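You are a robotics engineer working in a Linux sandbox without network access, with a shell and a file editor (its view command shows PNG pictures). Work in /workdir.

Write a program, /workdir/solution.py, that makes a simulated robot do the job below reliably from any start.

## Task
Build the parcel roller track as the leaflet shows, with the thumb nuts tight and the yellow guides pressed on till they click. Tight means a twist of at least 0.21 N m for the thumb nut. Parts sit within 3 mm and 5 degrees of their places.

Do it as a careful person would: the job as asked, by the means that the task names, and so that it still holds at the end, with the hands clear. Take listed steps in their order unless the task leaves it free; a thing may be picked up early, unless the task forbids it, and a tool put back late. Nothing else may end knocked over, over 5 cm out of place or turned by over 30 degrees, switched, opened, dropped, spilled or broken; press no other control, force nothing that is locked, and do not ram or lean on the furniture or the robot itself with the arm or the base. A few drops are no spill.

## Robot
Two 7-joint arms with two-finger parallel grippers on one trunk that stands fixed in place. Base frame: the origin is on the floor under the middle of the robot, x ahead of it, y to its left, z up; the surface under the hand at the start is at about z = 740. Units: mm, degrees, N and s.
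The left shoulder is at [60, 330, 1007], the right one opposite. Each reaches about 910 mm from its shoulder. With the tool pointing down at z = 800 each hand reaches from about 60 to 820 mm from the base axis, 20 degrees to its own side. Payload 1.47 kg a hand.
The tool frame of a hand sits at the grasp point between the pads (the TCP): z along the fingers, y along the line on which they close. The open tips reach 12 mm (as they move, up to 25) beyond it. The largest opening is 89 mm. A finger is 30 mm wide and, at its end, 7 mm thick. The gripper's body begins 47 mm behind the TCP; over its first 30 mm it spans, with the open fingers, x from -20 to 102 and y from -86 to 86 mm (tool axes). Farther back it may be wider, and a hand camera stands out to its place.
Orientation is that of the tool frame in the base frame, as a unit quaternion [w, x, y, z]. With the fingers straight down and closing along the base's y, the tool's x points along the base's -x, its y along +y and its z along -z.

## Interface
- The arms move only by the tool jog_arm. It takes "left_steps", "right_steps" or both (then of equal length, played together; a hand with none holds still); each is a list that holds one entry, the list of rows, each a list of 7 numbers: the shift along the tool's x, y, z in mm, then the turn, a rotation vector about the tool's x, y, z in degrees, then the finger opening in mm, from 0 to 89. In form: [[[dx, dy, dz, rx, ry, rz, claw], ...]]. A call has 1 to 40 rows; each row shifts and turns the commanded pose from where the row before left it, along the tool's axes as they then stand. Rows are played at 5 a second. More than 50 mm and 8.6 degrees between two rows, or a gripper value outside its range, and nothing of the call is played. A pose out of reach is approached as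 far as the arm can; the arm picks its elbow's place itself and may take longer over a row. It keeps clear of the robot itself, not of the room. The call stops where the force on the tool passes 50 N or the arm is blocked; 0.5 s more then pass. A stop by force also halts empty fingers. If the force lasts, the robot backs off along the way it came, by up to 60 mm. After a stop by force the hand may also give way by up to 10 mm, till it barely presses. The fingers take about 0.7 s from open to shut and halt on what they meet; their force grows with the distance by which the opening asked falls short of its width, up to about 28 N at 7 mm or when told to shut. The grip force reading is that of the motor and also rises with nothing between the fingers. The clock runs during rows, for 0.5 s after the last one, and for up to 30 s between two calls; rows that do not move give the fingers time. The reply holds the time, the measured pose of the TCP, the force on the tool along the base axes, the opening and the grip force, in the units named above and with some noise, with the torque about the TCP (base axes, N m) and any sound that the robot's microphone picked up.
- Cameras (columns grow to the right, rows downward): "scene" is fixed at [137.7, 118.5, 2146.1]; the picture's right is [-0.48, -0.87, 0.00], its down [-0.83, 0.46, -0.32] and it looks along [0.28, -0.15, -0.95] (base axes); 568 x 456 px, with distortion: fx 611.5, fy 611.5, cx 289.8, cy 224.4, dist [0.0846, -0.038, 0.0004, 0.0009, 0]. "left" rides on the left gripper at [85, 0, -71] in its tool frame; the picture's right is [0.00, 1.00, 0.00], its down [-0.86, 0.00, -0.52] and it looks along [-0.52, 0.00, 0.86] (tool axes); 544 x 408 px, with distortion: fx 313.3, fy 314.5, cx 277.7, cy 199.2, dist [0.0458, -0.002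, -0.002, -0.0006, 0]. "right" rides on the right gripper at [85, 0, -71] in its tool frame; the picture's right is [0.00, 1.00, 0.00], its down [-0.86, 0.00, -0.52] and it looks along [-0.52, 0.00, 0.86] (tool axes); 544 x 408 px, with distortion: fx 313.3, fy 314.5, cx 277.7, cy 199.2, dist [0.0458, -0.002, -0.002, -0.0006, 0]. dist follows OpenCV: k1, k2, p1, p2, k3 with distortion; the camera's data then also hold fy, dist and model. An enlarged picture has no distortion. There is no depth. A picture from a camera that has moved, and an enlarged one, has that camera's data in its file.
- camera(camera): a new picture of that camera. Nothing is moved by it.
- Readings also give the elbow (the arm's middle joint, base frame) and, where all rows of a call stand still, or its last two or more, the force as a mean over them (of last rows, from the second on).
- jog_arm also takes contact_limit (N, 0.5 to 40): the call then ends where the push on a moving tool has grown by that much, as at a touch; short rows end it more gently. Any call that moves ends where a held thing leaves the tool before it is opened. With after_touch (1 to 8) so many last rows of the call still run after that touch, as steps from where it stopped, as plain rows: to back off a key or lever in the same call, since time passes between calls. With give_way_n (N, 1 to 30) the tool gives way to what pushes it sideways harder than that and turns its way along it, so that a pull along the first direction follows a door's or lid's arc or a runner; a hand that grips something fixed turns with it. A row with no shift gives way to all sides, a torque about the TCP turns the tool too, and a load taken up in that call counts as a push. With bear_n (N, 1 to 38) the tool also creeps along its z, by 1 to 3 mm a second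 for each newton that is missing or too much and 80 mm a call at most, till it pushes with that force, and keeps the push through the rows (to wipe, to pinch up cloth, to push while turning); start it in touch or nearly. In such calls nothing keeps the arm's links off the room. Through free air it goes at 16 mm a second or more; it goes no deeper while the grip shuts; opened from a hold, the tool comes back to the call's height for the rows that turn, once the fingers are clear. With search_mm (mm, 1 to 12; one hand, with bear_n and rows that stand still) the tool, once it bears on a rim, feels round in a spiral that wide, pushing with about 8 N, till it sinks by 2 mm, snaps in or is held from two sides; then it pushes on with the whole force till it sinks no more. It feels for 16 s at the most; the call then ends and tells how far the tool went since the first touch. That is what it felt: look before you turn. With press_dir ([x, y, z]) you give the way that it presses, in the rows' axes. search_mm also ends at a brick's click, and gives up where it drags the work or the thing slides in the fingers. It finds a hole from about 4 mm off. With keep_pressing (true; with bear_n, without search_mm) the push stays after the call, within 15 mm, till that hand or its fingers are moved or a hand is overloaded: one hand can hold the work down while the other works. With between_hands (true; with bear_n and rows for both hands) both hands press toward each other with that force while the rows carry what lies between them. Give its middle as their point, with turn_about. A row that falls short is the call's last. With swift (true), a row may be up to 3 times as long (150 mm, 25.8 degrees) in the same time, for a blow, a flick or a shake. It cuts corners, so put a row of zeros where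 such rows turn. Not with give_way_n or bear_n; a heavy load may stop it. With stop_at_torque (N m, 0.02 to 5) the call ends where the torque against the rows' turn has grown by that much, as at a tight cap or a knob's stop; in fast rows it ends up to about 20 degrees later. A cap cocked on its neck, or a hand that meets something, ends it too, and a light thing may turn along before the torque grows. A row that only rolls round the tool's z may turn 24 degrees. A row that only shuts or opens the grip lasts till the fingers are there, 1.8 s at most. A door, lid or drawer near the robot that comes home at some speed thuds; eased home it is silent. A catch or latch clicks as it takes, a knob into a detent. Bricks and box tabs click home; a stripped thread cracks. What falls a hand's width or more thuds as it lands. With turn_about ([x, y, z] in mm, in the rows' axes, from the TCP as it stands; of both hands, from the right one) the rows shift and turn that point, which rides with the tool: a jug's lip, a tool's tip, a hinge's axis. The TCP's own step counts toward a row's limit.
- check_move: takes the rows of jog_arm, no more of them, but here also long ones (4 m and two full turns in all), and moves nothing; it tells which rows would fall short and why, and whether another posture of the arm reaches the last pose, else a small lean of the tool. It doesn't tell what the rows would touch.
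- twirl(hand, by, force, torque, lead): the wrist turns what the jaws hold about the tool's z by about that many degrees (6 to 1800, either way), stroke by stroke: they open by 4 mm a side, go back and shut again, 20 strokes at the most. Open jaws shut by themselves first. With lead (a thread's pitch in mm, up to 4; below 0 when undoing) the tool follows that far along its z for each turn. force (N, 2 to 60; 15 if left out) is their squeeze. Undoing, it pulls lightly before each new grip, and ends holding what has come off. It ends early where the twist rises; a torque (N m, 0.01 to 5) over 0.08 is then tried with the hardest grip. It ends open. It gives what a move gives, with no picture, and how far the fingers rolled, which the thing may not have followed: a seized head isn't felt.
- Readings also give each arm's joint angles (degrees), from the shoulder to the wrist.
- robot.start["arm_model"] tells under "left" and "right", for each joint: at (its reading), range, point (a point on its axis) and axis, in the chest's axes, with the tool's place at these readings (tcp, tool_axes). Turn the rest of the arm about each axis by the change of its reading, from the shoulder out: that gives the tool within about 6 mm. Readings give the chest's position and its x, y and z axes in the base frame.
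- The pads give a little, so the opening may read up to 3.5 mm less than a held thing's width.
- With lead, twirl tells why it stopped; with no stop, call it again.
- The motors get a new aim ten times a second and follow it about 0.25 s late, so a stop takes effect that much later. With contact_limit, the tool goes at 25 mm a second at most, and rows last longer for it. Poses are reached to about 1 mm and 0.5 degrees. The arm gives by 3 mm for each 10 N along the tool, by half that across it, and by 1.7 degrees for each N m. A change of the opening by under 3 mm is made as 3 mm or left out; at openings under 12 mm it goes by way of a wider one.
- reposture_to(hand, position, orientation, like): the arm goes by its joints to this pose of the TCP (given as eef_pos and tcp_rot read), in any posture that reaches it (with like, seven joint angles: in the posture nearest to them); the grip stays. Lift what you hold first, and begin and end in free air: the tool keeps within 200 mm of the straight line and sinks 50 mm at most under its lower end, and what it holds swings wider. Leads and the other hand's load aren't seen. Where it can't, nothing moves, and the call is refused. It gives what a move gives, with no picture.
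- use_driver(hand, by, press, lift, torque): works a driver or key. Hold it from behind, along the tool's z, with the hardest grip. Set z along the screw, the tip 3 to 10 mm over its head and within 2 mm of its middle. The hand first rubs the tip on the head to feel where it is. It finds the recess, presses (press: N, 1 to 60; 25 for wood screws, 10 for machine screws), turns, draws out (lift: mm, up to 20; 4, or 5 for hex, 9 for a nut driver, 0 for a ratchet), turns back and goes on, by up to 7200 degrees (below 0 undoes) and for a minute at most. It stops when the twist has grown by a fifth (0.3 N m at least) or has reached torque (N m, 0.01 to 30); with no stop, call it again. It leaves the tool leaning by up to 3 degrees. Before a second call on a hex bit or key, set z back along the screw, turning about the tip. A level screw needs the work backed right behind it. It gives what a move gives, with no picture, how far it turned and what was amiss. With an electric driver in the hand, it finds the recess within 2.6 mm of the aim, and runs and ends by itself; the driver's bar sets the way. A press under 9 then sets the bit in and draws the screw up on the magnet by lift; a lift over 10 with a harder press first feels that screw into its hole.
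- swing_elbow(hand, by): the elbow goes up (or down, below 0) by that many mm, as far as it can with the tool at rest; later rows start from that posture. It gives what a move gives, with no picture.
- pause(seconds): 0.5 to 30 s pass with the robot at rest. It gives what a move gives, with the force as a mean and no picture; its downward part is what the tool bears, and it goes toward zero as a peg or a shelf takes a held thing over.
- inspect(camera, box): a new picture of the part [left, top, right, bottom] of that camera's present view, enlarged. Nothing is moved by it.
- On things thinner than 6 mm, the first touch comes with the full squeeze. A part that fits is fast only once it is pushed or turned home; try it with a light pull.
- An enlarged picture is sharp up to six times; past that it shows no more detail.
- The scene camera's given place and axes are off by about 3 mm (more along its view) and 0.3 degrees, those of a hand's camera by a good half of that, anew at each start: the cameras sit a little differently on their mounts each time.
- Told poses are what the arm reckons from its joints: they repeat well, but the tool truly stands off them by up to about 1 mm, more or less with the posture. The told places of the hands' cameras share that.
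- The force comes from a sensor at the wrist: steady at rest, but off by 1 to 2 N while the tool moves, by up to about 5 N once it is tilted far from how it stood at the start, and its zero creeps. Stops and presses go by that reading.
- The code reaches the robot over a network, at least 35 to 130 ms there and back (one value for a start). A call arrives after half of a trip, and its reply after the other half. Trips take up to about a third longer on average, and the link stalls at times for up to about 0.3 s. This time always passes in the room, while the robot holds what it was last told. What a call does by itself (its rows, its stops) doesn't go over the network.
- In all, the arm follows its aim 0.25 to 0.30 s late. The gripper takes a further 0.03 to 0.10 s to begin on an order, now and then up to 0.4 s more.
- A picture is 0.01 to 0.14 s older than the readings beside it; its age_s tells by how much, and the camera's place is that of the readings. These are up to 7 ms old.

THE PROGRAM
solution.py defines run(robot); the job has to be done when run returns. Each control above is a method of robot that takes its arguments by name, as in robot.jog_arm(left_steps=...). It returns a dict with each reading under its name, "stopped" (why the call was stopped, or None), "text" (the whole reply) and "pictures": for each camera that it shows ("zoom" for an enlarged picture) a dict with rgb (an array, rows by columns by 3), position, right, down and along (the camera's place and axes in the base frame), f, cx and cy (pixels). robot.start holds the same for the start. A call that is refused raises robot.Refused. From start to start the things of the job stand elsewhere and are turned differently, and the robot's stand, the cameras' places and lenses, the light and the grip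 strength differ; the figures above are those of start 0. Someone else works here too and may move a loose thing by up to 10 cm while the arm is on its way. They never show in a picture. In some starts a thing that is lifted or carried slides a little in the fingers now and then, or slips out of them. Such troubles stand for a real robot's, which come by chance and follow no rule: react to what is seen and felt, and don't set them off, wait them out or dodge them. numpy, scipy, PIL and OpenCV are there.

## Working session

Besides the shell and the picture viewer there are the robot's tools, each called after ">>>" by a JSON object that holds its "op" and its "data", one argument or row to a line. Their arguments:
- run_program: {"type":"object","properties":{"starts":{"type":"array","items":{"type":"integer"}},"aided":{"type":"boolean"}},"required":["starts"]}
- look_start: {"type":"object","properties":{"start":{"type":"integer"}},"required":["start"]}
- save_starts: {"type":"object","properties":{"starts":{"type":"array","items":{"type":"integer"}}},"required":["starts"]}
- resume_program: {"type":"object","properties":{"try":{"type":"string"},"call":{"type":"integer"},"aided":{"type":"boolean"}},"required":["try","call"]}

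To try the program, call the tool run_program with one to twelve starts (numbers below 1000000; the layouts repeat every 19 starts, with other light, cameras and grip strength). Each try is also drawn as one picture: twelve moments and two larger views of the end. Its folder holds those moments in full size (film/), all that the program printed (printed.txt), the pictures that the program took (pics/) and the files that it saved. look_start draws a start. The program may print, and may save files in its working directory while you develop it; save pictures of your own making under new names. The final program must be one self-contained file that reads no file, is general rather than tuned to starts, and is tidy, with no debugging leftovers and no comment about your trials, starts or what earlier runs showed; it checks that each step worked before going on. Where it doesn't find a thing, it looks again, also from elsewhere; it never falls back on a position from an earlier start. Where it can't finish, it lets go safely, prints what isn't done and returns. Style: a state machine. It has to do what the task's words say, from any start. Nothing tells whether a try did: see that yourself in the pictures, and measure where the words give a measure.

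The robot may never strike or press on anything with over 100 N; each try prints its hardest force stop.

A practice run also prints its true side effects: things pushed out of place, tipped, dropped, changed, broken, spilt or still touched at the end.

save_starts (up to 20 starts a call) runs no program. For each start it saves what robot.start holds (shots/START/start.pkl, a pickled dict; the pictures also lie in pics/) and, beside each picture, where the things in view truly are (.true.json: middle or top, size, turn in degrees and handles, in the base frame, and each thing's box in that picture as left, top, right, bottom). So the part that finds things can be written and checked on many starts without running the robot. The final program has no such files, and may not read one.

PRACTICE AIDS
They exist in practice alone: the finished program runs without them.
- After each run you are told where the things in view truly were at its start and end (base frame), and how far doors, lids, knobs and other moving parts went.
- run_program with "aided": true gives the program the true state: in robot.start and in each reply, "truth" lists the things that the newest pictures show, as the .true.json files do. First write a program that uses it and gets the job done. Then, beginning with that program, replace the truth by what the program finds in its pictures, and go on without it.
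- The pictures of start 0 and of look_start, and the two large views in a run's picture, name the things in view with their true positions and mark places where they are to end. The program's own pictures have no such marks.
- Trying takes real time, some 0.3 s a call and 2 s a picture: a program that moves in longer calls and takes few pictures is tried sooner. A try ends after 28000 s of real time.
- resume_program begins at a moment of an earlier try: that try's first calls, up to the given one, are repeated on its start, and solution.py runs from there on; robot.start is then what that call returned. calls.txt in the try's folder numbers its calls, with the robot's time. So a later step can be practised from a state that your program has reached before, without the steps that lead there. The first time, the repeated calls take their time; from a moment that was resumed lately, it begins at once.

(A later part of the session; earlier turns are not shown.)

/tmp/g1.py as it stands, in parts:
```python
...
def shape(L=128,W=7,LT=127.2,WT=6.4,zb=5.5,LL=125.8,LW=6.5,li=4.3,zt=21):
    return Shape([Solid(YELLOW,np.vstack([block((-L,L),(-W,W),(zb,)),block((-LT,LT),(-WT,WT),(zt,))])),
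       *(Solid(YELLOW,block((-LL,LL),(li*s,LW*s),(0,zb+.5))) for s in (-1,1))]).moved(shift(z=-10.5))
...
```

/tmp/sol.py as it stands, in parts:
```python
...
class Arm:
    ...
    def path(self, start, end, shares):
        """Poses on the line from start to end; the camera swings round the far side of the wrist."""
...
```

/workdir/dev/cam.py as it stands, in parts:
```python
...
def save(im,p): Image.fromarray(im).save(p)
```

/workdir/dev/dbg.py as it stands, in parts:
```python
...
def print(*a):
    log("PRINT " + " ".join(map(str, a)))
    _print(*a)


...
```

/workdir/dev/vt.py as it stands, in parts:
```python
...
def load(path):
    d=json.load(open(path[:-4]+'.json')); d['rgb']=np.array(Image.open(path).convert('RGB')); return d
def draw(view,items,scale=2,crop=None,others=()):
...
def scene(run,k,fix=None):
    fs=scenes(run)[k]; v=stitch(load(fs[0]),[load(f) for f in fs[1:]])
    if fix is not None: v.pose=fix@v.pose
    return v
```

>>> {"op": "run_program", "data": {
  "starts": [21,22,25,26,28,33,35,37],
  "aided": true
}}

```text
start 21: the program ran to its end; ended at 1269 s after 559 calls; force stops 0; side effects: none; picture: runs/024_start21/film.png
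truly, at the start (base frame, mm): notched rail middle [635.0, -305.0, 766.0], turned 0.0 degrees; notched rail middle [635.0, -365.0, 766.0], turned 0.0 degrees; steel roller middle [723.0, 170.0, 761.0], turned -90.0 degrees; steel roller middle [547.0, 170.0, 761.0], turned -90.0 degrees; steel roller middle [723.0, 228.0, 761.0], turned -90.0 degrees; steel roller middle [547.0, 228.0, 761.0], turned -90.0 degrees; steel roller middle [723.0, 286.0, 761.0], turned -90.0 degrees; steel roller middle [547.0, 286.0, 761.0], turned -90.0 degrees; steel roller middle [723.0, 344.0, 761.0], turned -90.0 degrees; end stop middle [520.0, -210.0, 780.0], turned -90.0 degrees; side guide middle [570.0, -414.0, 759.0], turned -178.0 degrees; side guide middle [613.0, -518.0, 759.0], turned 28.0 degrees; thumb nut middle [559.0, 65.0, 767.0], turned -136.0 degrees; thumb nut middle [464.0, -117.0, 767.0], turned -64.0 degrees; thumb nut middle [489.0, -60.0, 767.0], turned -152.0 degrees; thumb nut middle [544.0, -117.0, 767.0], turned -117.0 degrees
truly, at the end (base frame, mm): notched rail middle [751.0, -69.0, 773.0], turned 90.0 degrees; notched rail middle [619.0, -70.0, 773.0], turned 90.0 degrees; steel roller middle [684.0, 7.0, 778.0], turned -90.0 degrees; steel roller middle [686.0, -184.0, 778.0], turned -90.0 degrees; steel roller middle [684.0, -145.0, 778.0], turned -90.0 degrees; steel roller middle [684.0, -108.0, 778.0], turned -90.0 degrees; steel roller middle [685.0, -70.0, 778.0], turned -90.0 degrees; steel roller middle [685.0, -31.0, 778.0], turned -90.0 degrees; steel roller middle [685.0, 44.0, 778.0], turned -90.0 degrees; end stop middle [686.0, -221.0, 787.0], turned -90.0 degrees; side guide middle [751.0, -69.0, 796.0], turned 90.0 degrees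; side guide middle [619.0, -70.0, 796.0], turned 90.0 degrees; thumb nut middle [750.0, 83.0, 778.0], turned 175.0 degrees; thumb nut middle [619.0, -222.0, 778.0], turned -98.0 degrees; thumb nut middle [618.0, 82.0, 778.0], turned 170.0 degrees; thumb nut middle [751.0, -221.0, 778.0], turned -140.0 degrees
Trouble in PLACE: the right arm stopped: stopped in row 6 (right hand): the held thing left the tool; the commanded pose is now the measured one
Trouble in PLACE: the left arm stopped: stopped in row 13 (left hand): the held thing left the tool; the commanded pose is now the measured one
Trouble in PLACE: the roller is not in the fingers as it was
Trouble in PLACE: the roller is not in the fingers as it was
Trouble in GRIP: the fingers shut to 0.0 mm on the roller
t=1269 calls=559 pics=135 cpu=104 troubles=5 done=xxxxxxxxxxxxxxxx []

start 22: the program ran to its end; ended at 1021 s after 437 calls; force stops 0; side effects: none; picture: runs/024_start22/film.png
truly, at the start (base frame, mm): notched rail middle [585.0, -205.0, 766.0], turned 0.0 degrees; notched rail middle [585.0, -265.0, 766.0], turned 0.0 degrees; steel roller middle [673.0, 270.0, 761.0], turned -90.0 degrees; steel roller middle [497.0, 270.0, 761.0], turned -90.0 degrees; steel roller middle [673.0, 328.0, 761.0], turned -90.0 degrees; steel roller middle [497.0, 328.0, 761.0], turned -90.0 degrees; steel roller middle [673.0, 386.0, 761.0], turned -90.0 degrees; steel roller middle [497.0, 386.0, 761.0], turned -90.0 degrees; steel roller middle [673.0, 444.0, 761.0], turned -90.0 degrees; end stop middle [470.0, -110.0, 780.0], turned -90.0 degrees; side guide middle [585.0, -325.0, 759.0], turned 0.0 degrees; side guide middle [518.0, -408.0, 759.0], turned -6.0 degrees;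 thumb nut middle [467.0, 207.0, 767.0], turned 167.0 degrees; thumb nut middle [517.0, 205.0, 767.0], turned -172.0 degrees; thumb nut middle [408.0, 26.0, 767.0], turned -130.0 degrees; thumb nut middle [437.0, 150.0, 767.0], turned 64.0 degrees
truly, at the end (base frame, mm): notched rail middle [699.0, 31.0, 773.0], turned 90.0 degrees; notched rail middle [568.0, 30.0, 773.0], turned 90.0 degrees; steel roller middle [633.0, -84.0, 778.0], turned -90.0 degrees; steel roller middle [634.0, -46.0, 778.0], turned -90.0 degrees; steel roller middle [633.0, -8.0, 778.0], turned -90.0 degrees; steel roller middle [633.0, 30.0, 778.0], turned -90.0 degrees; steel roller middle [633.0, 68.0, 778.0], turned -90.0 degrees; steel roller middle [632.0, 106.0, 778.0], turned -90.0 degrees; steel roller middle [632.0, 144.0, 778.0], turned -90.0 degrees; end stop middle [635.0, -122.0, 787.0], turned -90.0 degrees; side guide middle [699.0, 31.0, 796.0], turned -90.0 degrees; side guide middle [568.0, 30.0, 796.0], turned 90.0 degrees; thumb nut middle [566.0, 182.0, 778.0], turned 111.0 degrees; thumb nut middle [698.0, 183.0, 778.0], turned 141.0 degrees; thumb nut middle [569.0, -122.0, 778.0], turned 170.0 degrees; thumb nut middle [701.0, -121.0, 778.0], turned 23.0 degrees
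t=1021 calls=437 pics=90 cpu=63 troubles=0 done=xxxxxxxxxxxxxxxx []

start 25: the program ran to its end; ended at 1022 s after 436 calls; force stops 0; side effects: none; picture: runs/024_start25/film.png
truly, at the start (base frame, mm): notched rail middle [635.0, -355.0, 766.0], turned 0.0 degrees; notched rail middle [635.0, -415.0, 766.0], turned 0.0 degrees; steel roller middle [723.0, 120.0, 761.0], turned -90.0 degrees; steel roller middle [547.0, 120.0, 761.0], turned -90.0 degrees; steel roller middle [723.0, 178.0, 761.0], turned -90.0 degrees; steel roller middle [547.0, 178.0, 761.0], turned -90.0 degrees; steel roller middle [723.0, 236.0, 761.0], turned -90.0 degrees; steel roller middle [547.0, 236.0, 761.0], turned -90.0 degrees; steel roller middle [723.0, 294.0, 761.0], turned -90.0 degrees; end stop middle [520.0, -260.0, 780.0], turned -90.0 degrees; side guide middle [635.0, -475.0, 759.0], turned 0.0 degrees; side guide middle [576.0, -556.0, 759.0], turned 172.0 degrees; thumb nut middle [601.0, 301.0, 767.0], turned -44.0 degrees; thumb nut middle [471.0, -209.0, 767.0], turned -174.0 degrees; thumb nut middle [461.0, 65.0, 767.0], turned 22.0 degrees; thumb nut middle [527.0, -113.0, 767.0], turned -109.0 degrees
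truly, at the end (base frame, mm): notched rail middle [750.0, -120.0, 773.0], turned 90.0 degrees; notched rail middle [619.0, -120.0, 773.0], turned 90.0 degrees; steel roller middle [684.0, -234.0, 778.0], turned -90.0 degrees; steel roller middle [685.0, -196.0, 778.0], turned -90.0 degrees; steel roller middle [684.0, -158.0, 778.0], turned -90.0 degrees; steel roller middle [685.0, -120.0, 778.0], turned -90.0 degrees; steel roller middle [685.0, -82.0, 778.0], turned -90.0 degrees; steel roller middle [684.0, -44.0, 778.0], turned -90.0 degrees; steel roller middle [684.0, -6.0, 778.0], turned -90.0 degrees; end stop middle [685.0, -272.0, 787.0], turned -90.0 degrees; side guide middle [750.0, -120.0, 796.0], turned -90.0 degrees; side guide middle [619.0, -120.0, 796.0], turned -90.0 degrees; thumb nut middle [750.0, 32.0, 778.0], turned -95.0 degrees; thumb nut middle [618.0, -272.0, 778.0], turned 141.0 degrees; thumb nut middle [618.0, 32.0, 778.0], turned -10.0 degrees; thumb nut middle [750.0, -272.0, 778.0], turned -159.0 degrees
t=1022 calls=436 pics=86 cpu=62 troubles=0 done=xxxxxxxxxxxxxxxx []

start 26: the program ran to its end; ended at 1101 s after 374 calls; force stops 0; side effects: none; picture: runs/024_start26/film.png
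truly, at the start (base frame, mm): notched rail middle [585.0, -355.0, 766.0], turned 0.0 degrees; notched rail middle [585.0, -415.0, 766.0], turned 0.0 degrees; steel roller middle [673.0, 120.0, 761.0], turned -90.0 degrees; steel roller middle [497.0, 120.0, 761.0], turned -90.0 degrees; steel roller middle [673.0, 178.0, 761.0], turned -90.0 degrees; steel roller middle [497.0, 178.0, 761.0], turned -90.0 degrees; steel roller middle [673.0, 236.0, 761.0], turned -90.0 degrees; steel roller middle [497.0, 236.0, 761.0], turned -90.0 degrees; steel roller middle [673.0, 294.0, 761.0], turned -90.0 degrees; end stop middle [470.0, -260.0, 780.0], turned -90.0 degrees; side guide middle [585.0, -475.0, 759.0], turned 0.0 degrees; side guide middle [585.0, -527.0, 759.0], turned 0.0 degrees; thumb nut middle [511.0, 51.0, 767.0], turned -32.0 degrees; thumb nut middle [467.0, -109.0, 767.0], turned -141.0 degrees; thumb nut middle [450.0, -184.0, 767.0], turned 83.0 degrees; thumb nut middle [751.0, -177.0, 767.0], turned -174.0 degrees
truly, at the end (base frame, mm): notched rail middle [699.0, -120.0, 773.0], turned 90.0 degrees; notched rail middle [568.0, -119.0, 773.0], turned 89.0 degrees; steel roller middle [673.0, 120.0, 761.0], turned -90.0 degrees; steel roller middle [497.0, 120.0, 761.0], turned -90.0 degrees; steel roller middle [673.0, 178.0, 761.0], turned -90.0 degrees; steel roller middle [497.0, 178.0, 761.0], turned -90.0 degrees; steel roller middle [673.0, 236.0, 761.0], turned -90.0 degrees; steel roller middle [497.0, 236.0, 761.0], turned -90.0 degrees; steel roller middle [673.0, 294.0, 761.0], turned -90.0 degrees; end stop middle [470.0, -260.0, 780.0], turned -90.0 degrees; side guide middle [585.0, -475.0, 759.0], turned 0.0 degrees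; side guide middle [585.0, -527.0, 759.0], turned 0.0 degrees; thumb nut middle [567.0, -272.0, 778.0], turned -70.0 degrees; thumb nut middle [467.0, -109.0, 767.0], turned -141.0 degrees; thumb nut middle [701.0, 32.0, 778.0], turned 53.0 degrees; thumb nut middle [699.0, -272.0, 778.0], turned 171.0 degrees
Trouble in LOOK: the rail is not where it seemed to be
Trouble in LOOK: the rail is not where it seemed to be
Trouble in LOOK: the rail is not where it seemed to be
Trouble in LOOK: the rail is not where it seemed to be
Trouble in LOOK: the thumb nut is not where it seemed to be
Trouble in LOOK: the thumb nut is not where it seemed to be
Trouble in LOOK: the thumb nut is not where it seemed to be
Trouble in LOOK: the thumb nut is not where it seemed to be
Trouble in LOOK: the thumb nut is not where it seemed to be
t=1101 calls=374 pics=149 cpu=539 troubles=9 done=xxxxx........... []

start 28: the program ran to its end; ended at 1032 s after 428 calls; force stops 0; side effects: none; picture: runs/024_start28/film.png
truly, at the start (base frame, mm): notched rail middle [535.0, -355.0, 766.0], turned 0.0 degrees; notched rail middle [535.0, -415.0, 766.0], turned 0.0 degrees; steel roller middle [623.0, 120.0, 761.0], turned -90.0 degrees; steel roller middle [447.0, 120.0, 761.0], turned -90.0 degrees; steel roller middle [623.0, 178.0, 761.0], turned -90.0 degrees; steel roller middle [447.0, 178.0, 761.0], turned -90.0 degrees; steel roller middle [623.0, 236.0, 761.0], turned -90.0 degrees; steel roller middle [447.0, 236.0, 761.0], turned -90.0 degrees; steel roller middle [623.0, 294.0, 761.0], turned -90.0 degrees; end stop middle [420.0, -260.0, 780.0], turned -90.0 degrees; side guide middle [535.0, -475.0, 759.0], turned 0.0 degrees; side guide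 middle [571.0, -531.0, 759.0], turned 6.0 degrees; thumb nut middle [357.0, 17.0, 767.0], turned 73.0 degrees; thumb nut middle [710.0, 31.0, 767.0], turned 6.0 degrees; thumb nut middle [386.0, -307.0, 767.0], turned 36.0 degrees; thumb nut middle [360.0, -178.0, 767.0], turned -70.0 degrees
truly, at the end (base frame, mm): notched rail middle [651.0, -120.0, 773.0], turned 90.0 degrees; notched rail middle [518.0, -120.0, 773.0], turned 90.0 degrees; steel roller middle [585.0, -235.0, 778.0], turned -90.0 degrees; steel roller middle [585.0, -197.0, 778.0], turned -90.0 degrees; steel roller middle [585.0, -159.0, 778.0], turned -90.0 degrees; steel roller middle [584.0, -120.0, 778.0], turned -90.0 degrees; steel roller middle [585.0, -82.0, 778.0], turned -90.0 degrees; steel roller middle [584.0, -44.0, 778.0], turned -90.0 degrees; steel roller middle [585.0, -6.0, 778.0], turned -90.0 degrees; end stop middle [585.0, -272.0, 787.0], turned -90.0 degrees; side guide middle [518.0, -120.0, 796.0], turned 90.0 degrees; side guide middle [651.0, -120.0, 796.0], turned 90.0 degrees; thumb nut middle [519.0, 32.0, 778.0], turned 53.0 degrees; thumb nut middle [651.0, 32.0, 778.0], turned -39.0 degrees; thumb nut middle [650.0, -272.0, 778.0], turned -8.0 degrees; thumb nut middle [518.0, -272.0, 778.0], turned -130.0 degrees
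t=1032 calls=428 pics=88 cpu=73 troubles=0 done=xxxxxxxxxxxxxxxx []

start 33: the program ran to its end; ended at 1475 s after 630 calls; force stops 0; side effects: none; picture: runs/024_start33/film.png
truly, at the start (base frame, mm): notched rail middle [585.0, -305.0, 766.0], turned 0.0 degrees; notched rail middle [585.0, -365.0, 766.0], turned 0.0 degrees; steel roller middle [673.0, 170.0, 761.0], turned -90.0 degrees; steel roller middle [497.0, 170.0, 761.0], turned -90.0 degrees; steel roller middle [673.0, 228.0, 761.0], turned -90.0 degrees; steel roller middle [497.0, 228.0, 761.0], turned -90.0 degrees; steel roller middle [673.0, 286.0, 761.0], turned -90.0 degrees; steel roller middle [497.0, 286.0, 761.0], turned -90.0 degrees; steel roller middle [673.0, 344.0, 761.0], turned -90.0 degrees; end stop middle [470.0, -210.0, 780.0], turned -90.0 degrees; side guide middle [585.0, -425.0, 759.0], turned 0.0 degrees; side guide middle [499.0, -527.0, 759.0], turned 150.0 degrees; thumb nut middle [419.0, -81.0, 767.0], turned 133.0 degrees; thumb nut middle [506.0, -87.0, 767.0], turned -96.0 degrees; thumb nut middle [408.0, -14.0, 767.0], turned -45.0 degrees; thumb nut middle [518.0, -34.0, 767.0], turned 16.0 degrees
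truly, at the end (base frame, mm): notched rail middle [701.0, -69.0, 773.0], turned 90.0 degrees; notched rail middle [569.0, -70.0, 773.0], turned 90.0 degrees; steel roller middle [635.0, -184.0, 778.0], turned -90.0 degrees; steel roller middle [635.0, -146.0, 778.0], turned -90.0 degrees; steel roller middle [635.0, -108.0, 778.0], turned -90.0 degrees; steel roller middle [635.0, -70.0, 778.0], turned -90.0 degrees; steel roller middle [635.0, -31.0, 778.0], turned -90.0 degrees; steel roller middle [634.0, 6.0, 778.0], turned -90.0 degrees; steel roller middle [635.0, 44.0, 778.0], turned -90.0 degrees; end stop middle [635.0, -221.0, 787.0], turned -90.0 degrees; side guide middle [701.0, -69.0, 796.0], turned -90.0 degrees; side guide middle [569.0, -70.0, 796.0], turned -90.0 degrees; thumb nut middle [569.0, -222.0, 778.0], turned 79.0 degrees; thumb nut middle [701.0, -221.0, 778.0], turned -132.0 degrees; thumb nut middle [700.0, 83.0, 778.0], turned -67.0 degrees; thumb nut middle [568.0, 82.0, 778.0], turned -38.0 degrees
Trouble in PLACE: the right arm stopped: stopped in row 5 (right hand): the held thing left the tool; the commanded pose is now the measured one
Trouble in LOOK: the right arm fell short
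Trouble in LOOK: the thumb nut is not where it seemed to be
Trouble in LOOK: the thumb nut is not where it seemed to be
Trouble in LOOK: the thumb nut is not where it seemed to be
Trouble in LOOK: the thumb nut is not where it seemed to be
Trouble in LOOK: the thumb nut is not where it seemed to be
Trouble in APPROACH: no hand can get at the side guide
t=1475 calls=630 pics=194 cpu=303 troubles=8 done=xxxxxxxxxxxxxxxx []

start 35: the program ran to its end; ended at 1158 s after 503 calls; force stops 0; side effects: none; picture: runs/024_start35/film.png
truly, at the start (base frame, mm): notched rail middle [583.0, -566.0, 766.0], turned 179.0 degrees; notched rail middle [638.0, -416.0, 766.0], turned -176.0 degrees; steel roller middle [673.0, 120.0, 761.0], turned -90.0 degrees; steel roller middle [497.0, 120.0, 761.0], turned -90.0 degrees; steel roller middle [673.0, 178.0, 761.0], turned -90.0 degrees; steel roller middle [497.0, 178.0, 761.0], turned -90.0 degrees; steel roller middle [673.0, 236.0, 761.0], turned -90.0 degrees; steel roller middle [497.0, 236.0, 761.0], turned -90.0 degrees; steel roller middle [673.0, 294.0, 761.0], turned -90.0 degrees; end stop middle [470.0, -260.0, 780.0], turned -90.0 degrees; side guide middle [585.0, -475.0, 759.0], turned 0.0 degrees; side guide middle [585.0, -527.0, 759.0], turned 0.0 degrees; thumb nut middle [411.0, 60.0, 767.0], turned -132.0 degrees; thumb nut middle [480.0, -328.0, 767.0], turned -159.0 degrees; thumb nut middle [407.0, -156.0, 767.0], turned -136.0 degrees; thumb nut middle [414.0, -58.0, 767.0], turned -61.0 degrees
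truly, at the end (base frame, mm): notched rail middle [569.0, -119.0, 773.0], turned -90.0 degrees; notched rail middle [701.0, -120.0, 773.0], turned -90.0 degrees; steel roller middle [634.0, -43.0, 778.0], turned -90.0 degrees; steel roller middle [634.0, -233.0, 778.0], turned -90.0 degrees; steel roller middle [635.0, -196.0, 778.0], turned -90.0 degrees; steel roller middle [635.0, -6.0, 778.0], turned -90.0 degrees; steel roller middle [635.0, -158.0, 778.0], turned -90.0 degrees; steel roller middle [635.0, -119.0, 778.0], turned -90.0 degrees; steel roller middle [635.0, -81.0, 778.0], turned -90.0 degrees; end stop middle [634.0, -271.0, 787.0], turned -90.0 degrees; side guide middle [701.0, -120.0, 796.0], turned -90.0 degrees; side guide middle [569.0, -119.0, 796.0], turned 90.0 degrees; thumb nut middle [701.0, 32.0, 778.0], turned 174.0 degrees; thumb nut middle [700.0, -272.0, 778.0], turned 170.0 degrees; thumb nut middle [568.0, -272.0, 778.0], turned 170.0 degrees; thumb nut middle [569.0, 32.0, 778.0], turned -99.0 degrees
Trouble in PLACE: the right arm fell short
Trouble in SET_DOWN: the right arm fell short
Trouble in PLACE: the left arm stopped: stopped in row 8 (left hand): the held thing left the tool; the commanded pose is now the measured one
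t=1158 calls=503 pics=124 cpu=90 troubles=3 done=xxxxxxxxxxxxxxxx []

start 37: the program ran to its end; ended at 1031 s after 429 calls; force stops 0; side effects: none; picture: runs/024_start37/film.png
truly, at the start (base frame, mm): notched rail middle [635.0, -305.0, 766.0], turned 0.0 degrees; notched rail middle [635.0, -365.0, 766.0], turned 0.0 degrees; steel roller middle [723.0, 170.0, 761.0], turned -90.0 degrees; steel roller middle [547.0, 170.0, 761.0], turned -90.0 degrees; steel roller middle [723.0, 228.0, 761.0], turned -90.0 degrees; steel roller middle [547.0, 228.0, 761.0], turned -90.0 degrees; steel roller middle [723.0, 286.0, 761.0], turned -90.0 degrees; steel roller middle [547.0, 286.0, 761.0], turned -90.0 degrees; steel roller middle [723.0, 344.0, 761.0], turned -90.0 degrees; end stop middle [520.0, -210.0, 780.0], turned -90.0 degrees; side guide middle [635.0, -425.0, 759.0], turned 0.0 degrees; side guide middle [648.0, -509.0, 759.0], turned 170.0 degrees; thumb nut middle [552.0, -74.0, 767.0], turned -133.0 degrees; thumb nut middle [478.0, -252.0, 767.0], turned -94.0 degrees; thumb nut middle [446.0, -203.0, 758.0], turned 70.0 degrees; thumb nut middle [500.0, 22.0, 767.0], turned -86.0 degrees
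truly, at the end (base frame, mm): notched rail middle [749.0, -69.0, 773.0], turned 90.0 degrees; notched rail middle [617.0, -69.0, 773.0], turned 90.0 degrees; steel roller middle [684.0, -184.0, 778.0], turned -90.0 degrees; steel roller middle [683.0, -145.0, 778.0], turned -90.0 degrees; steel roller middle [683.0, -107.0, 778.0], turned -90.0 degrees; steel roller middle [682.0, -70.0, 778.0], turned -90.0 degrees; steel roller middle [683.0, -32.0, 778.0], turned -90.0 degrees; steel roller middle [682.0, 6.0, 778.0], turned -90.0 degrees; steel roller middle [683.0, 45.0, 778.0], turned -90.0 degrees; end stop middle [684.0, -222.0, 787.0], turned -90.0 degrees; side guide middle [749.0, -69.0, 796.0], turned -90.0 degrees; side guide middle [617.0, -69.0, 796.0], turned -90.0 degrees; thumb nut middle [749.0, 83.0, 778.0], turned -161.0 degrees; thumb nut middle [750.0, -221.0, 778.0], turned -126.0 degrees; thumb nut middle [618.0, -222.0, 778.0], turned 23.0 degrees; thumb nut middle [617.0, 82.0, 778.0], turned -131.0 degrees
t=1031 calls=429 pics=86 cpu=67 troubles=0 done=xxxxxxxxxxxxxxxx []
```

```bash
cd /workdir; grep -v '^   #\|TROUBLE\|^CHOOSE' runs/024_start26/log.txt | cut -c1-170 | head -70
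```

```text
CALIBRATE call 0 t=0 cpu=0 slot 0 
  tips 3 0.73 [0.17, 0.2, 0.21, 0.72, 0.73, 0.72, 0.72, 0.42, 0.4] singly [0.5, 0.85, 0.83]
  calibrate left [0.89, -0.38, -0.93, 0.0, -0.0, -0.09]
  tips 3 0.79 [0.79, 0.68, 0.46, 0.78, 0.78, 0.77, 0.78, 0.31, 0.34] singly [0.8, 0.79, 0.77]
  calibrate right [-1.26, -0.37, -0.37, 0.0, -0.0, -0.06]
FIND_BED call 20 t=36 cpu=2 slot 0 
CHECK_BED call 30 t=36 cpu=3 slot 0 
  track match 0.59/209 change [-0.01, 0.61, 0.39, -0.0, 0.0, 0.06] bed [635.2, -119.6, 756.4, -0.0, 0.0, -90.2]
SURVEY call 33 t=42 cpu=4 slot 0 
  found side guide lie 0 [584.2, -525.3, 759.5, -0.0, -0.0, -0.4]
  found side guide lie 0 [583.5, -473.7, 759.5, 0.0, -0.0, -0.3]
  found end stop lie 1 [498.8, -302.8, 774.0, 0.0, 0.0, -79.2]
  found rail lie 0 [533.3, -166.9, 766.0, -0.0, -0.0, -90.1]
  found rail lie 0 [745.1, -506.7, 766.0, 0.0, 0.0, -87.2]
  found thumb nut lie 0 [751.5, -177.1, 767.5, 0.0, 0.0, -88.1]
  found thumb nut lie 0 [510.7, 51.8, 767.5, 0.0, 0.0, -59.9]
  found roller lie 0 [496.7, 121.1, 761.6, -0.0, -0.0, -0.2]
  found roller lie 0 [673.8, 236.6, 761.6, 0.0, -0.0, -0.1]
  found roller lie 0 [673.6, 120.4, 761.6, -0.0, -0.0, -0.0]
  found roller lie 0 [673.8, 178.5, 761.6, -0.0, -0.0, -0.0]
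  found roller lie 0 [674.0, 294.7, 761.6, 0.0, -0.0, -0.1]
  found roller lie 0 [497.0, 237.1, 761.6, 0.0, -0.0, -0.1]
  found roller lie 0 [496.9, 179.1, 761.6, -0.0, -0.0, -0.0]
LOOK call 33 t=42 cpu=59 slot 1 rail
  plan PLACE right cost 3.0 open 28 tool-in-part [-0.0, -0.0, 17.3, 180.0, 0.0, 180.0] grip [745.1, -506.7, 783.3, 180.0, -0.0, 92.8] goal [701.2, -119.8, 773.4, -0.0, 0.
PRINT Trouble in LOOK: the rail is not where it seemed to be
RECOVER call 35 t=75 cpu=69 slot 1 rail
CHECK_BED call 38 t=91 cpu=69 slot 1 rail
  track match 0.59/221 change [-0.07, -0.09, 0.28, -0.0, 0.0, 0.02] bed [635.1, -119.6, 756.3, -0.0, 0.0, -90.1]
SURVEY call 41 t=96 cpu=69 slot 1 rail
  found side guide lie 0 [584.1, -525.3, 759.5, -0.0, -0.0, -0.4]
  found side guide lie 0 [583.7, -473.7, 759.5, 0.0, -0.0, -0.3]
  found end stop lie 1 [500.7, -302.2, 774.0, 0.0, -0.0, -75.4]
  found rail lie 0 [533.4, -167.0, 766.0, 0.0, -0.0, -90.1]
  found rail lie 1 [568.9, 163.9, 759.9, 16.7, 0.0, -0.3]
  found thumb nut lie 0 [751.5, -177.1, 767.5, 0.0, 0.0, -88.0]
  found thumb nut lie 0 [510.7, 51.8, 767.5, 0.0, 0.0, -59.8]
  found roller lie 0 [673.9, 236.6, 761.6, 0.0, -0.0, -0.1]
  found roller lie 0 [496.7, 121.1, 761.6, -0.0, -0.0, -0.2]
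  found roller lie 0 [673.6, 120.4, 761.6, -0.0, -0.0, -0.0]
  found roller lie 0 [674.0, 294.7, 761.6, 0.0, -0.0, -0.1]
  found roller lie 0 [497.0, 237.1, 761.6, 0.0, -0.0, -0.1]
  found roller lie 0 [803.1, -747.3, 752.6, -0.0, 0.0, -69.1]
LOOK call 53 t=100 cpu=122 slot 1 rail
  plan PLACE right cost 1.7 open 28 tool-in-part [-0.0, 0.0, 17.3, 180.0, 0.0, 180.0] grip [533.4, -167.0, 783.3, 180.0, 0.0, 89.9] goal [701.1, -119.7, 773.3, -0.0, 0.0,
PRINT Trouble in LOOK: the rail is not where it seemed to be
RECOVER call 56 t=134 cpu=135 slot 1 rail
CHECK_BED call 59 t=151 cpu=135 slot 1 rail
  track match 0.59/221 change [0.1, -0.11, 0.49, -0.0, -0.0, -0.01] bed [635.0, -119.7, 756.5, -0.0, -0.0, -90.1]
SURVEY call 62 t=156 cpu=135 slot 1 rail
  found side guide lie 0 [584.1, -525.3, 759.5, -0.0, -0.0, -0.4]
  found side guide lie 0 [583.6, -473.7, 759.5, 0.0, -0.0, -0.3]
  found end stop lie 0 [489.3, -278.1, 780.0, -0.0, -0.0, 92.9]
  found rail lie 1 [571.9, 160.0, 753.4, 16.7, -0.4, 1.1]
  found thumb nut lie 0 [751.4, -177.0, 767.5, 0.0, 0.0, -88.1]
  found thumb nut lie 0 [510.7, 51.8, 767.5, 0.0, 0.0, -60.1]
  found thumb nut lie 0 [745.9, -671.7, 758.5, -0.0, 0.0, -69.5]
  found roller lie 0 [496.7, 121.1, 761.6, -0.0, -0.0, -0.1]
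  found roller lie 0 [673.8, 236.6, 761.6, 0.0, -0.0, -0.0]
  found roller lie 0 [673.6, 120.4, 761.6, -0.0, -0.0, 0.0]
  found roller lie 0 [674.0, 294.7, 761.6, 0.0, -0.0, -0.1]
  found roller lie 0 [497.0, 237.1, 761.6, 0.0, -0.0, -0.1]
LOOK call 74 t=161 cpu=191 slot 1 rail
  plan SET_DOWN NONE
PRINT Trouble in LOOK: the rail is not where it seemed to be
RECOVER call 77 t=198 cpu=207 slot 1 rail
CHECK_BED call 80 t=218 cpu=207 slot 1 rail
  track match 0.62/220 change [0.29, 0.0, 0.05, 0.0, -0.0, 0.14] bed [635.0, -120.0, 756.1, 0.0, -0.0, -90.0]
SURVEY call 83 t=224 cpu=208 slot 1 rail
  found side guide lie 0 [584.1, -525.3, 759.5, -0.0, -0.0, -0.4]
```

```bash
cd /workdir; cat > /tmp/v3.py <<'P'
import sys; sys.path.insert(0,'/workdir/dev')
from vt import *
v=scene('024_start26',0)
im=draw(v,[],1); Image.fromarray(im).save('/workdir/view/a.png'); print(im.shape)
P
python /tmp/v3.py
```

```text
(1186, 1477, 3)
```

View /workdir/view/a.png

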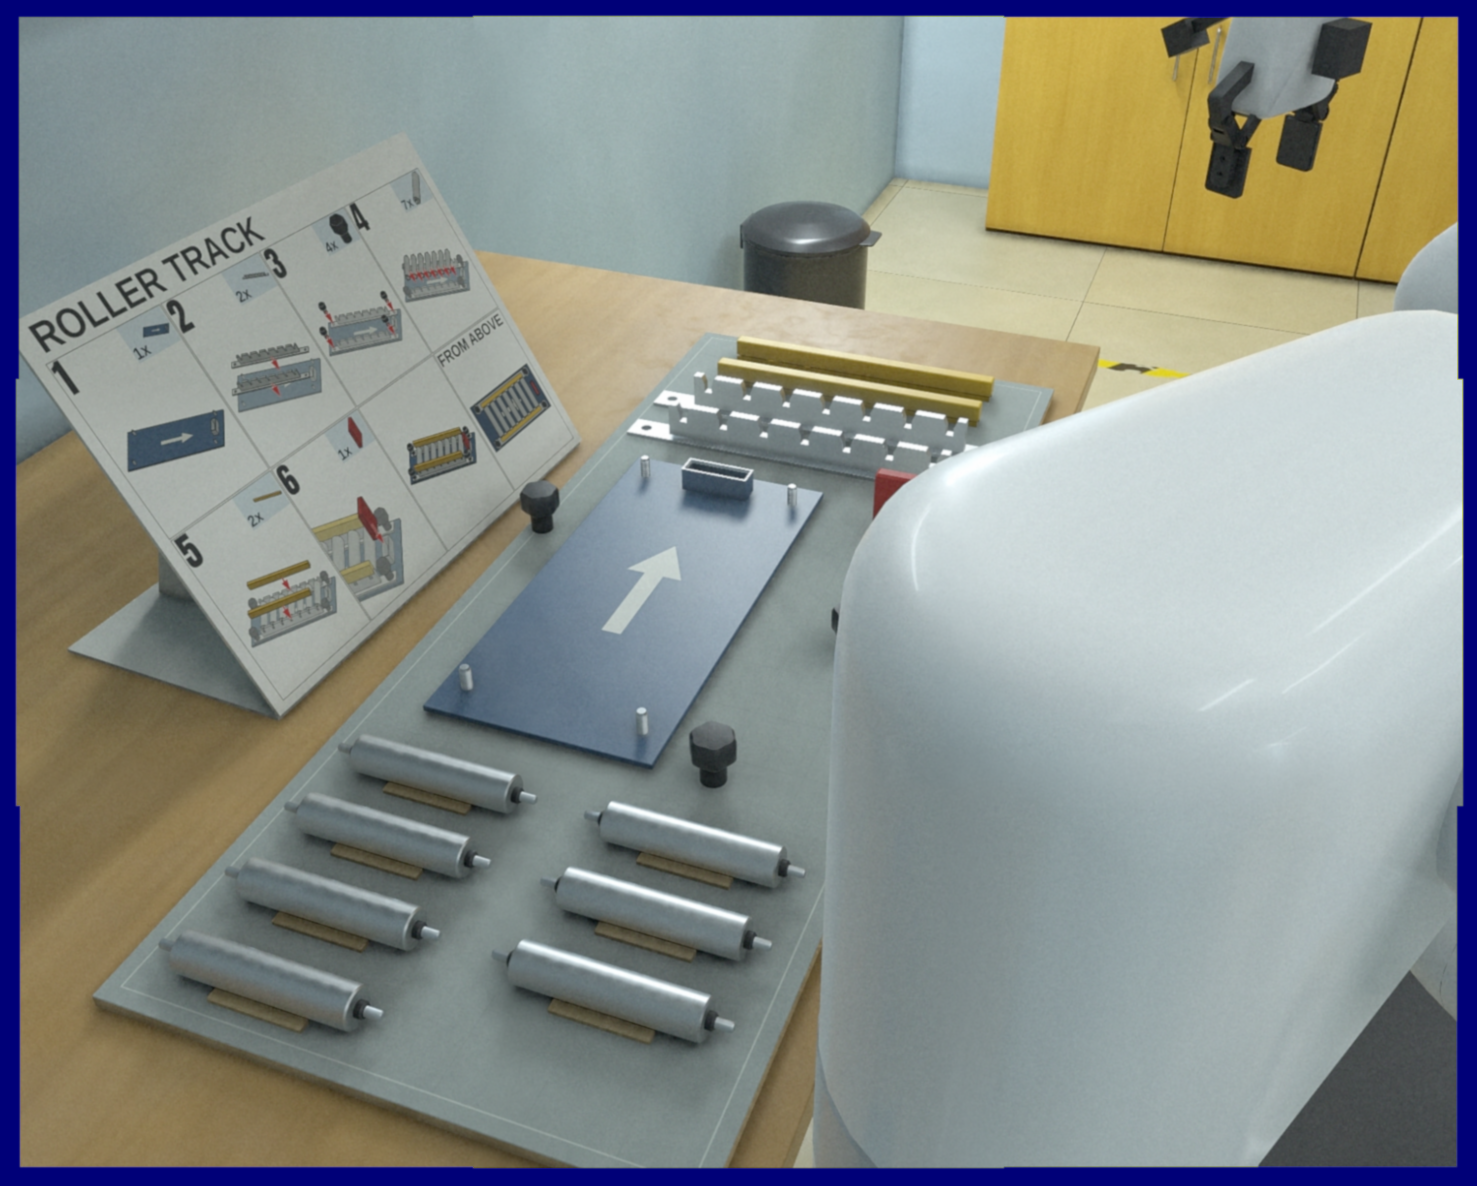

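```bash
cd /workdir; python - <<'P'
import pickle,numpy as np
np.set_printoptions(suppress=True,precision=2)
for s in range(38):
    d=pickle.load(open(f'shots/{s}/start.pkl','rb')); p=d['pictures']['scene']
    print(s,np.round(p['position']),np.round(p['along'],2),round(p['f']),p['rgb'].shape[:2], 'hand',round(d['pictures']['left']['f']),d['pictures']['left']['rgb'].shape[:2], np.round(d['chest position']))
P
grep -v '^   #\|TROUBLE\|^CHOOSE\|found \(roller\|side\|end\)' runs/024_start33/log.txt | cut -c1-170 | awk '/Trouble/{p=14} p-->0' | head -90
```

```text
0 [ 138.  118. 2146.] [ 0.28 -0.15 -0.95] 612 (456, 568) hand 313 (408, 544) [  -0.    0. 1007.]
1 [ 449.  103. 1896.] [ 0.16 -0.03 -0.99] 545 (456, 568) hand 313 (408, 544) [  -0.   -0. 1007.]
2 [ 317. -343. 1848.] [ 0.27  0.25 -0.93] 512 (456, 568) hand 313 (408, 544) [   0.   -0. 1007.]
3 [ 200. -268. 2156.] [ 0.23  0.19 -0.95] 612 (456, 568) hand 313 (408, 544) [  -0.   -0. 1007.]
4 [ 373.  103. 1856.] [ 0.14 -0.12 -0.98] 461 (456, 568) hand 313 (408, 544) [  -0.    0. 1007.]
5 [ 294.   31. 1916.] [ 0.17 -0.04 -0.98] 496 (456, 568) hand 313 (408, 544) [   0.    0. 1007.]
6 [ 302. -524. 2139.] [ 0.2   0.28 -0.94] 542 (456, 568) hand 313 (408, 544) [  -0.    0. 1007.]
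7 [ 359.  -56. 1862.] [ 0.15 -0.02 -0.99] 532 (456, 568) hand 313 (408, 544) [  -0.    0. 1007.]
8 [ 372.   39. 1866.] [ 0.21 -0.14 -0.97] 490 (456, 568) hand 313 (408, 544) [  -0.    0. 1007.]
9 [ 127. -446. 2176.] [ 0.26  0.23 -0.94] 612 (456, 568) hand 313 (408, 544) [   0.   -0. 1007.]
10 [ 415.   39. 1850.] [ 0.17 -0.07 -0.98] 452 (456, 568) hand 313 (408, 544) [   0.    0. 1007.]
11 [ 393.  -12. 1924.] [ 0.17 -0.03 -0.98] 519 (456, 568) hand 313 (408, 544) [   0.    0. 1007.]
12 [ 175.  283. 2213.] [ 0.27 -0.19 -0.94] 612 (456, 568) hand 313 (408, 544) [  -0.    0. 1007.]
13 [ 200. -214. 1824.] [ 0.35  0.13 -0.93] 549 (456, 568) hand 313 (408, 544) [  -0.   -0. 1007.]
14 [ 361.   22. 1888.] [ 0.14 -0.03 -0.99] 453 (456, 568) hand 313 (408, 544) [   0.    0. 1007.]
15 [ 426. -504. 1890.] [ 0.13  0.25 -0.96] 482 (456, 568) hand 313 (408, 544) [  -0.    0. 1007.]
16 [ 150. -271. 2223.] [ 0.27  0.06 -0.96] 612 (456, 568) hand 313 (408, 544) [   0.   -0. 1007.]
17 [ 356. -161. 1859.] [ 0.21  0.02 -0.98] 534 (456, 568) hand 313 (408, 544) [  -0.    0. 1007.]
18 [ 220.  197. 1974.] [ 0.31 -0.2  -0.93] 606 (456, 568) hand 313 (408, 544) [   0.    0. 1007.]
19 [ 388.   79. 1848.] [ 0.13 -0.16 -0.98] 446 (456, 568) hand 313 (408, 544) [   0.    0. 1007.]
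20 [ 391.   35. 1886.] [ 0.21  0.01 -0.98] 570 (456, 568) hand 313 (408, 544) [  -0.    0. 1007.]
21 [ 378.   54. 1876.] [ 0.17 -0.07 -0.98] 519 (456, 568) hand 313 (408, 544) [   0.   -0. 1007.]
22 [ 250. -272. 2168.] [ 0.18  0.2  -0.96] 612 (456, 568) hand 313 (408, 544) [  -0.    0. 1007.]
23 [ 414.  217. 1830.] [ 0.11 -0.27 -0.96] 466 (456, 568) hand 313 (408, 544) [   0.    0. 1007.]
24 [ 321.  -53. 1925.] [ 0.15  0.01 -0.99] 541 (456, 568) hand 313 (408, 544) [   0.    0. 1007.]
25 [ 350.   -0. 1846.] [ 0.24 -0.05 -0.97] 508 (456, 568) hand 313 (408, 544) [  -0.   -0. 1007.]
26 [ 259.  678. 1381.] [ 0.29 -0.76 -0.58] 548 (456, 568) hand 313 (408, 544) [  -0.    0. 1007.]
27 [ 342. -377. 1860.] [ 0.21  0.22 -0.95] 444 (456, 568) hand 313 (408, 544) [  -0.   -0. 1007.]
28 [ 190.  315. 2156.] [ 0.21 -0.29 -0.93] 612 (456, 568) hand 313 (408, 544) [  -0.   -0. 1007.]
29 [ 354. -664. 1616.] [ 0.24  0.53 -0.81] 478 (456, 568) hand 313 (408, 544) [  -0.   -0. 1007.]
30 [ 379. -296. 1909.] [ 0.21  0.17 -0.96] 497 (456, 568) hand 313 (408, 544) [  -0.    0. 1007.]
31 [  96. -397. 2173.] [ 0.32  0.25 -0.91] 612 (456, 568) hand 313 (408, 544) [   0.   -0. 1007.]
32 [ 368.    8. 1886.] [ 0.18 -0.03 -0.98] 487 (456, 568) hand 313 (408, 544) [  -0.    0. 1007.]
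33 [ 234. 1315. 1856.] [ 0.17 -0.78 -0.61] 612 (456, 568) hand 313 (408, 544) [   0.   -0. 1007.]
34 [ 395. -129. 1919.] [ 0.17 -0.03 -0.99] 492 (456, 568) hand 313 (408, 544) [   0.    0. 1007.]
35 [  58. -376. 2180.] [ 0.34  0.14 -0.93] 612 (456, 568) hand 313 (408, 544) [   0.    0. 1007.]
36 [ 310. -106. 1847.] [ 0.26 -0.01 -0.97] 564 (456, 568) hand 313 (408, 544) [  -0.    0. 1007.]
37 [ 392. -808. 1559.] [ 0.18  0.64 -0.75] 470 (456, 568) hand 313 (408, 544) [   0.    0. 1007.]
PRINT Trouble in PLACE: the right arm stopped: stopped in row 5 (right hand): the held thing left the tool; the commanded pose is now the measured one
RECOVER call 48 t=93 cpu=36 slot 1 rail
CHECK_BED call 51 t=99 cpu=36 slot 1 rail
  track match 0.63/220 change [-0.03, 0.03, 0.66, 0.0, 0.0, 0.01] bed [635.7, -68.8, 756.7, 0.0, 0.0, -89.8]
SURVEY call 54 t=104 cpu=36 slot 1 rail
  found rail lie 0 [585.7, -319.2, 766.0, 0.0, -0.0, 0.1]
  found rail lie 0 [585.9, -378.2, 766.0, 0.0, -0.0, -1.0]
  found thumb nut lie 0 [418.3, -92.4, 767.5, -0.0, 0.0, -83.8]
  found thumb nut lie 0 [407.2, -24.7, 767.5, -0.0, 0.0, -70.6]
  found thumb nut lie 0 [505.9, -98.7, 767.5, -0.0, 0.0, -60.1]
  found thumb nut lie 1 [326.9, 155.5, 751.5, -1.1, -16.5, -145.8]
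LOOK call 66 t=109 cpu=66 slot 1 rail
  plan PLACE right cost 2.1 open 28 tool-in-part [0.0, -0.0, 17.3, 180.0, 0.0, 0.0] grip [585.7, -319.2, 783.3, 180.0, -0.0, 0.1] goal [701.7, -68.6, 773.7, -0.0, -0.0, 9
  closely rail lie 0 match 0.58/205 [586.2, -303.5, 766.0, -0.0, -0.0, 0.6] from [586.2, -303.5, 766.0, 0.0, -0.0, 0.5]
PRINT Trouble in LOOK: the right arm fell short
RECOVER call 218 t=638 cpu=91 slot 6 thumb nut
CHECK_BED call 221 t=643 cpu=91 slot 6 thumb nut
  track match 0.66/553 change [-0.28, -0.3, 0.51, 0.0, 0.0, 0.19] bed [635.6, -68.7, 756.5, 0.0, 0.0, -89.8]
SURVEY call 224 t=647 cpu=92 slot 6 thumb nut
  found thumb nut lie 1 [329.3, 155.3, 751.4, -1.1, -16.5, -146.0]
LOOK call 236 t=652 cpu=99 slot 6 thumb nut
  plan SET_DOWN right cost 6.8 open 51 tool-in-part [19.0, -0.0, 13.4, 180.0, -45.0, 180.0] grip [317.3, 147.3, 769.6, 180.0, -28.5, 34.0] goal [465.4, 0.7, 767.5, -89.8,
PRINT Trouble in LOOK: the thumb nut is not where it seemed to be
RECOVER call 239 t=665 cpu=107 slot 6 thumb nut
CHECK_BED call 242 t=678 cpu=107 slot 6 thumb nut
  track match 0.66/553 change [-0.06, -0.18, 0.3, 0.0, 0.0, 0.0] bed [635.4, -68.7, 756.3, 0.0, 0.0, -89.8]
SURVEY call 245 t=683 cpu=108 slot 6 thumb nut
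  found thumb nut lie 0 [375.5, -275.1, 758.5, -0.0, 0.0, -59.3]
LOOK call 260 t=700 cpu=125 slot 6 thumb nut
  plan PLACE right cost 0.2 open 51 tool-in-part [-0.0, 0.0, 29.9, 180.0, 0.0, 0.0] grip [375.5, -275.1, 788.4, 180.0, 0.0, 30.7] goal [568.9, 83.1, 785.8, 0.0, -0.0, 30.
PRINT Trouble in LOOK: the thumb nut is not where it seemed to be
RECOVER call 262 t=713 cpu=133 slot 6 thumb nut
CHECK_BED call 265 t=725 cpu=133 slot 6 thumb nut
  track match 0.64/551 change [-0.23, -0.18, 0.68, 0.0, 0.0, -0.02] bed [635.3, -68.4, 756.7, 0.0, 0.0, -89.8]
SURVEY call 268 t=731 cpu=134 slot 6 thumb nut
  found thumb nut lie 1 [367.2, -319.8, 755.3, 0.2, -16.5, 179.6]
LOOK call 283 t=748 cpu=151 slot 6 thumb nut
  plan SET_DOWN right cost 5.9 open 51 tool-in-part [21.8, 0.0, 8.3, 180.0, -60.0, 180.0] grip [348.7, -319.7, 769.5, 180.0, -43.5, -0.4] goal [465.4, 0.7, 767.5, -134.8,
PRINT Trouble in LOOK: the thumb nut is not where it seemed to be
RECOVER call 285 t=760 cpu=158 slot 6 thumb nut
CHECK_BED call 288 t=774 cpu=158 slot 6 thumb nut
  track match 0.64/549 change [0.24, -0.05, 0.62, 0.0, 0.0, 0.03] bed [635.2, -68.7, 756.6, 0.0, 0.0, -89.8]
SURVEY call 291 t=779 cpu=159 slot 6 thumb nut
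  found thumb nut lie 1 [373.1, -376.8, 751.4, -5.4, -15.6, -100.5]
LOOK call 306 t=794 cpu=174 slot 6 thumb nut
  plan SET_DOWN right cost 8.1 open 51 tool-in-part [20.4, -0.0, 18.5, 180.0, -45.0, 180.0] grip [370.4, -391.2, 774.8, 180.0, -29.4, 79.5] goal [465.4, 0.7, 767.5, -89.8
PRINT Trouble in LOOK: the thumb nut is not where it seemed to be
RECOVER call 308 t=807 cpu=183 slot 6 thumb nut
CHECK_BED call 311 t=822 cpu=183 slot 6 thumb nut
  track match 0.64/551 change [0.04, 0.14, 0.6, 0.0, 0.0, -0.02] bed [635.3, -68.7, 756.6, 0.0, 0.0, -89.8]
SURVEY call 314 t=827 cpu=184 slot 6 thumb nut
  found thumb nut lie 1 [366.9, -356.2, 754.8, 0.4, -16.5, 178.8]
LOOK call 329 t=845 cpu=201 slot 6 thumb nut
  plan SET_DOWN right cost 5.9 open 51 tool-in-part [21.8, -0.0, 8.4, 180.0, -60.0, 180.0] grip [348.4, -355.9, 769.0, 180.0, -43.5, -1.2] goal [465.4, 0.7, 767.5, -134.8
PRINT Trouble in LOOK: the thumb nut is not where it seemed to be
RECOVER call 331 t=858 cpu=208 slot 6 thumb nut
CHECK_BED call 334 t=873 cpu=208 slot 6 thumb nut
  track match 0.65/547 change [-0.14, -0.07, 0.69, 0.0, 0.0, 0.02] bed [635.3, -68.6, 756.7, 0.0, 0.0, -89.8]
SURVEY call 337 t=877 cpu=209 slot 6 thumb nut
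  found thumb nut lie 1 [586.6, -187.3, 779.5, -1.7, -16.4, 66.3]
LOOK call 354 t=906 cpu=243 slot 6 thumb nut
  plan SET_DOWN NONE
  closely thumb nut lie 0 match 0.64/46 [518.0, -32.9, 767.5, -0.0, 0.0, 105.1] from [518.0, -32.9, 767.5, -0.0, 0.0, 104.4]
LOOK call 356 t=930 cpu=254 slot 6 thumb nut
  plan PLACE right cost 0.3 open 51 tool-in-part [0.0, -0.0, 29.9, 180.0, 0.0, 180.0] grip [518.0, -32.9, 797.4, 180.0, -0.0, 45.1] goal [568.7, 83.2, 786.2, -0.0, 0.0, -
  closely thumb nut lie 0 match 0.65/54 [518.5, -32.9, 767.5, -0.0, -0.0, 106.0] from [518.5, -32.9, 767.5, -0.0, -0.0, 105.9]
APPROACH call 358 t=939 cpu=257 slot 6 thumb nut
  plan PLACE right cost 0.3 open 51 tool-in-part [-0.0, -0.0, 29.9, 180.0, 0.0, 180.0] grip [518.5, -32.9, 797.4, 180.0, -0.0, 46.0] goal [568.7, 83.2, 786.2, -0.0, 0.0, 
PRINT Trouble in APPROACH: no hand can get at the side guide
RECOVER call 514 t=1288 cpu=286 slot 14 side guide
CHECK_BED call 517 t=1298 cpu=286 slot 14 side guide
  track match 0.62/871 change [-0.02, 0.39, 0.85, 0.0, 0.0, 0.13] bed [635.0, -69.0, 756.9, 0.0, 0.0, -89.7]
SURVEY call 520 t=1302 cpu=289 slot 14 side guide
LOOK call 532 t=1309 cpu=291 slot 14 side guide
  plan TURN_OVER right cost 0.2 open 34 tool-in-part [75.0, 0.0, 19.0, 180.0, 0.0, 0.0] grip [660.9, -439.4, 778.5, 180.0, -0.0, -0.0] goal [450.0, 0.0, 950.0, 90.0, 0.0,
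  closely side guide lie 0 match 0.66/66 [586.5, -424.6, 759.5, 0.0, -0.0, 0.1] from [586.5, -424.6, 759.5, 0.0, -0.0, 0.1]
APPROACH call 535 t=1320 cpu=292 slot 14 side guide
  plan PLACE right cost 4.9 open 34 tool-in-part [75.0, 0.0, 23.0, 180.0, 0.0, 0.0] grip [661.5, -424.4, 782.5, 180.0, -0.0, 0.1] goal [701.1, -68.8, 797.7, 0.0, 0.0, -89
  closely side guide lie 0 match 0.65/123 [586.7, -424.5, 759.5, 0.0, -0.0, 0.2] from [586.9, -424.5, 759.5, 0.0, -0.0, 0.2]
GRIP call 537 t=1324 cpu=292 slot 14 side guide
PLACE call 541 t=1330 cpu=292 slot 14 side guide
  held [0.46] change [-1.0, 0.0, -0.0, -0.0, 0.0, 0.2] pose [700.8, -67.6, 811.7, -0.0, -0.2, -89.2]
```

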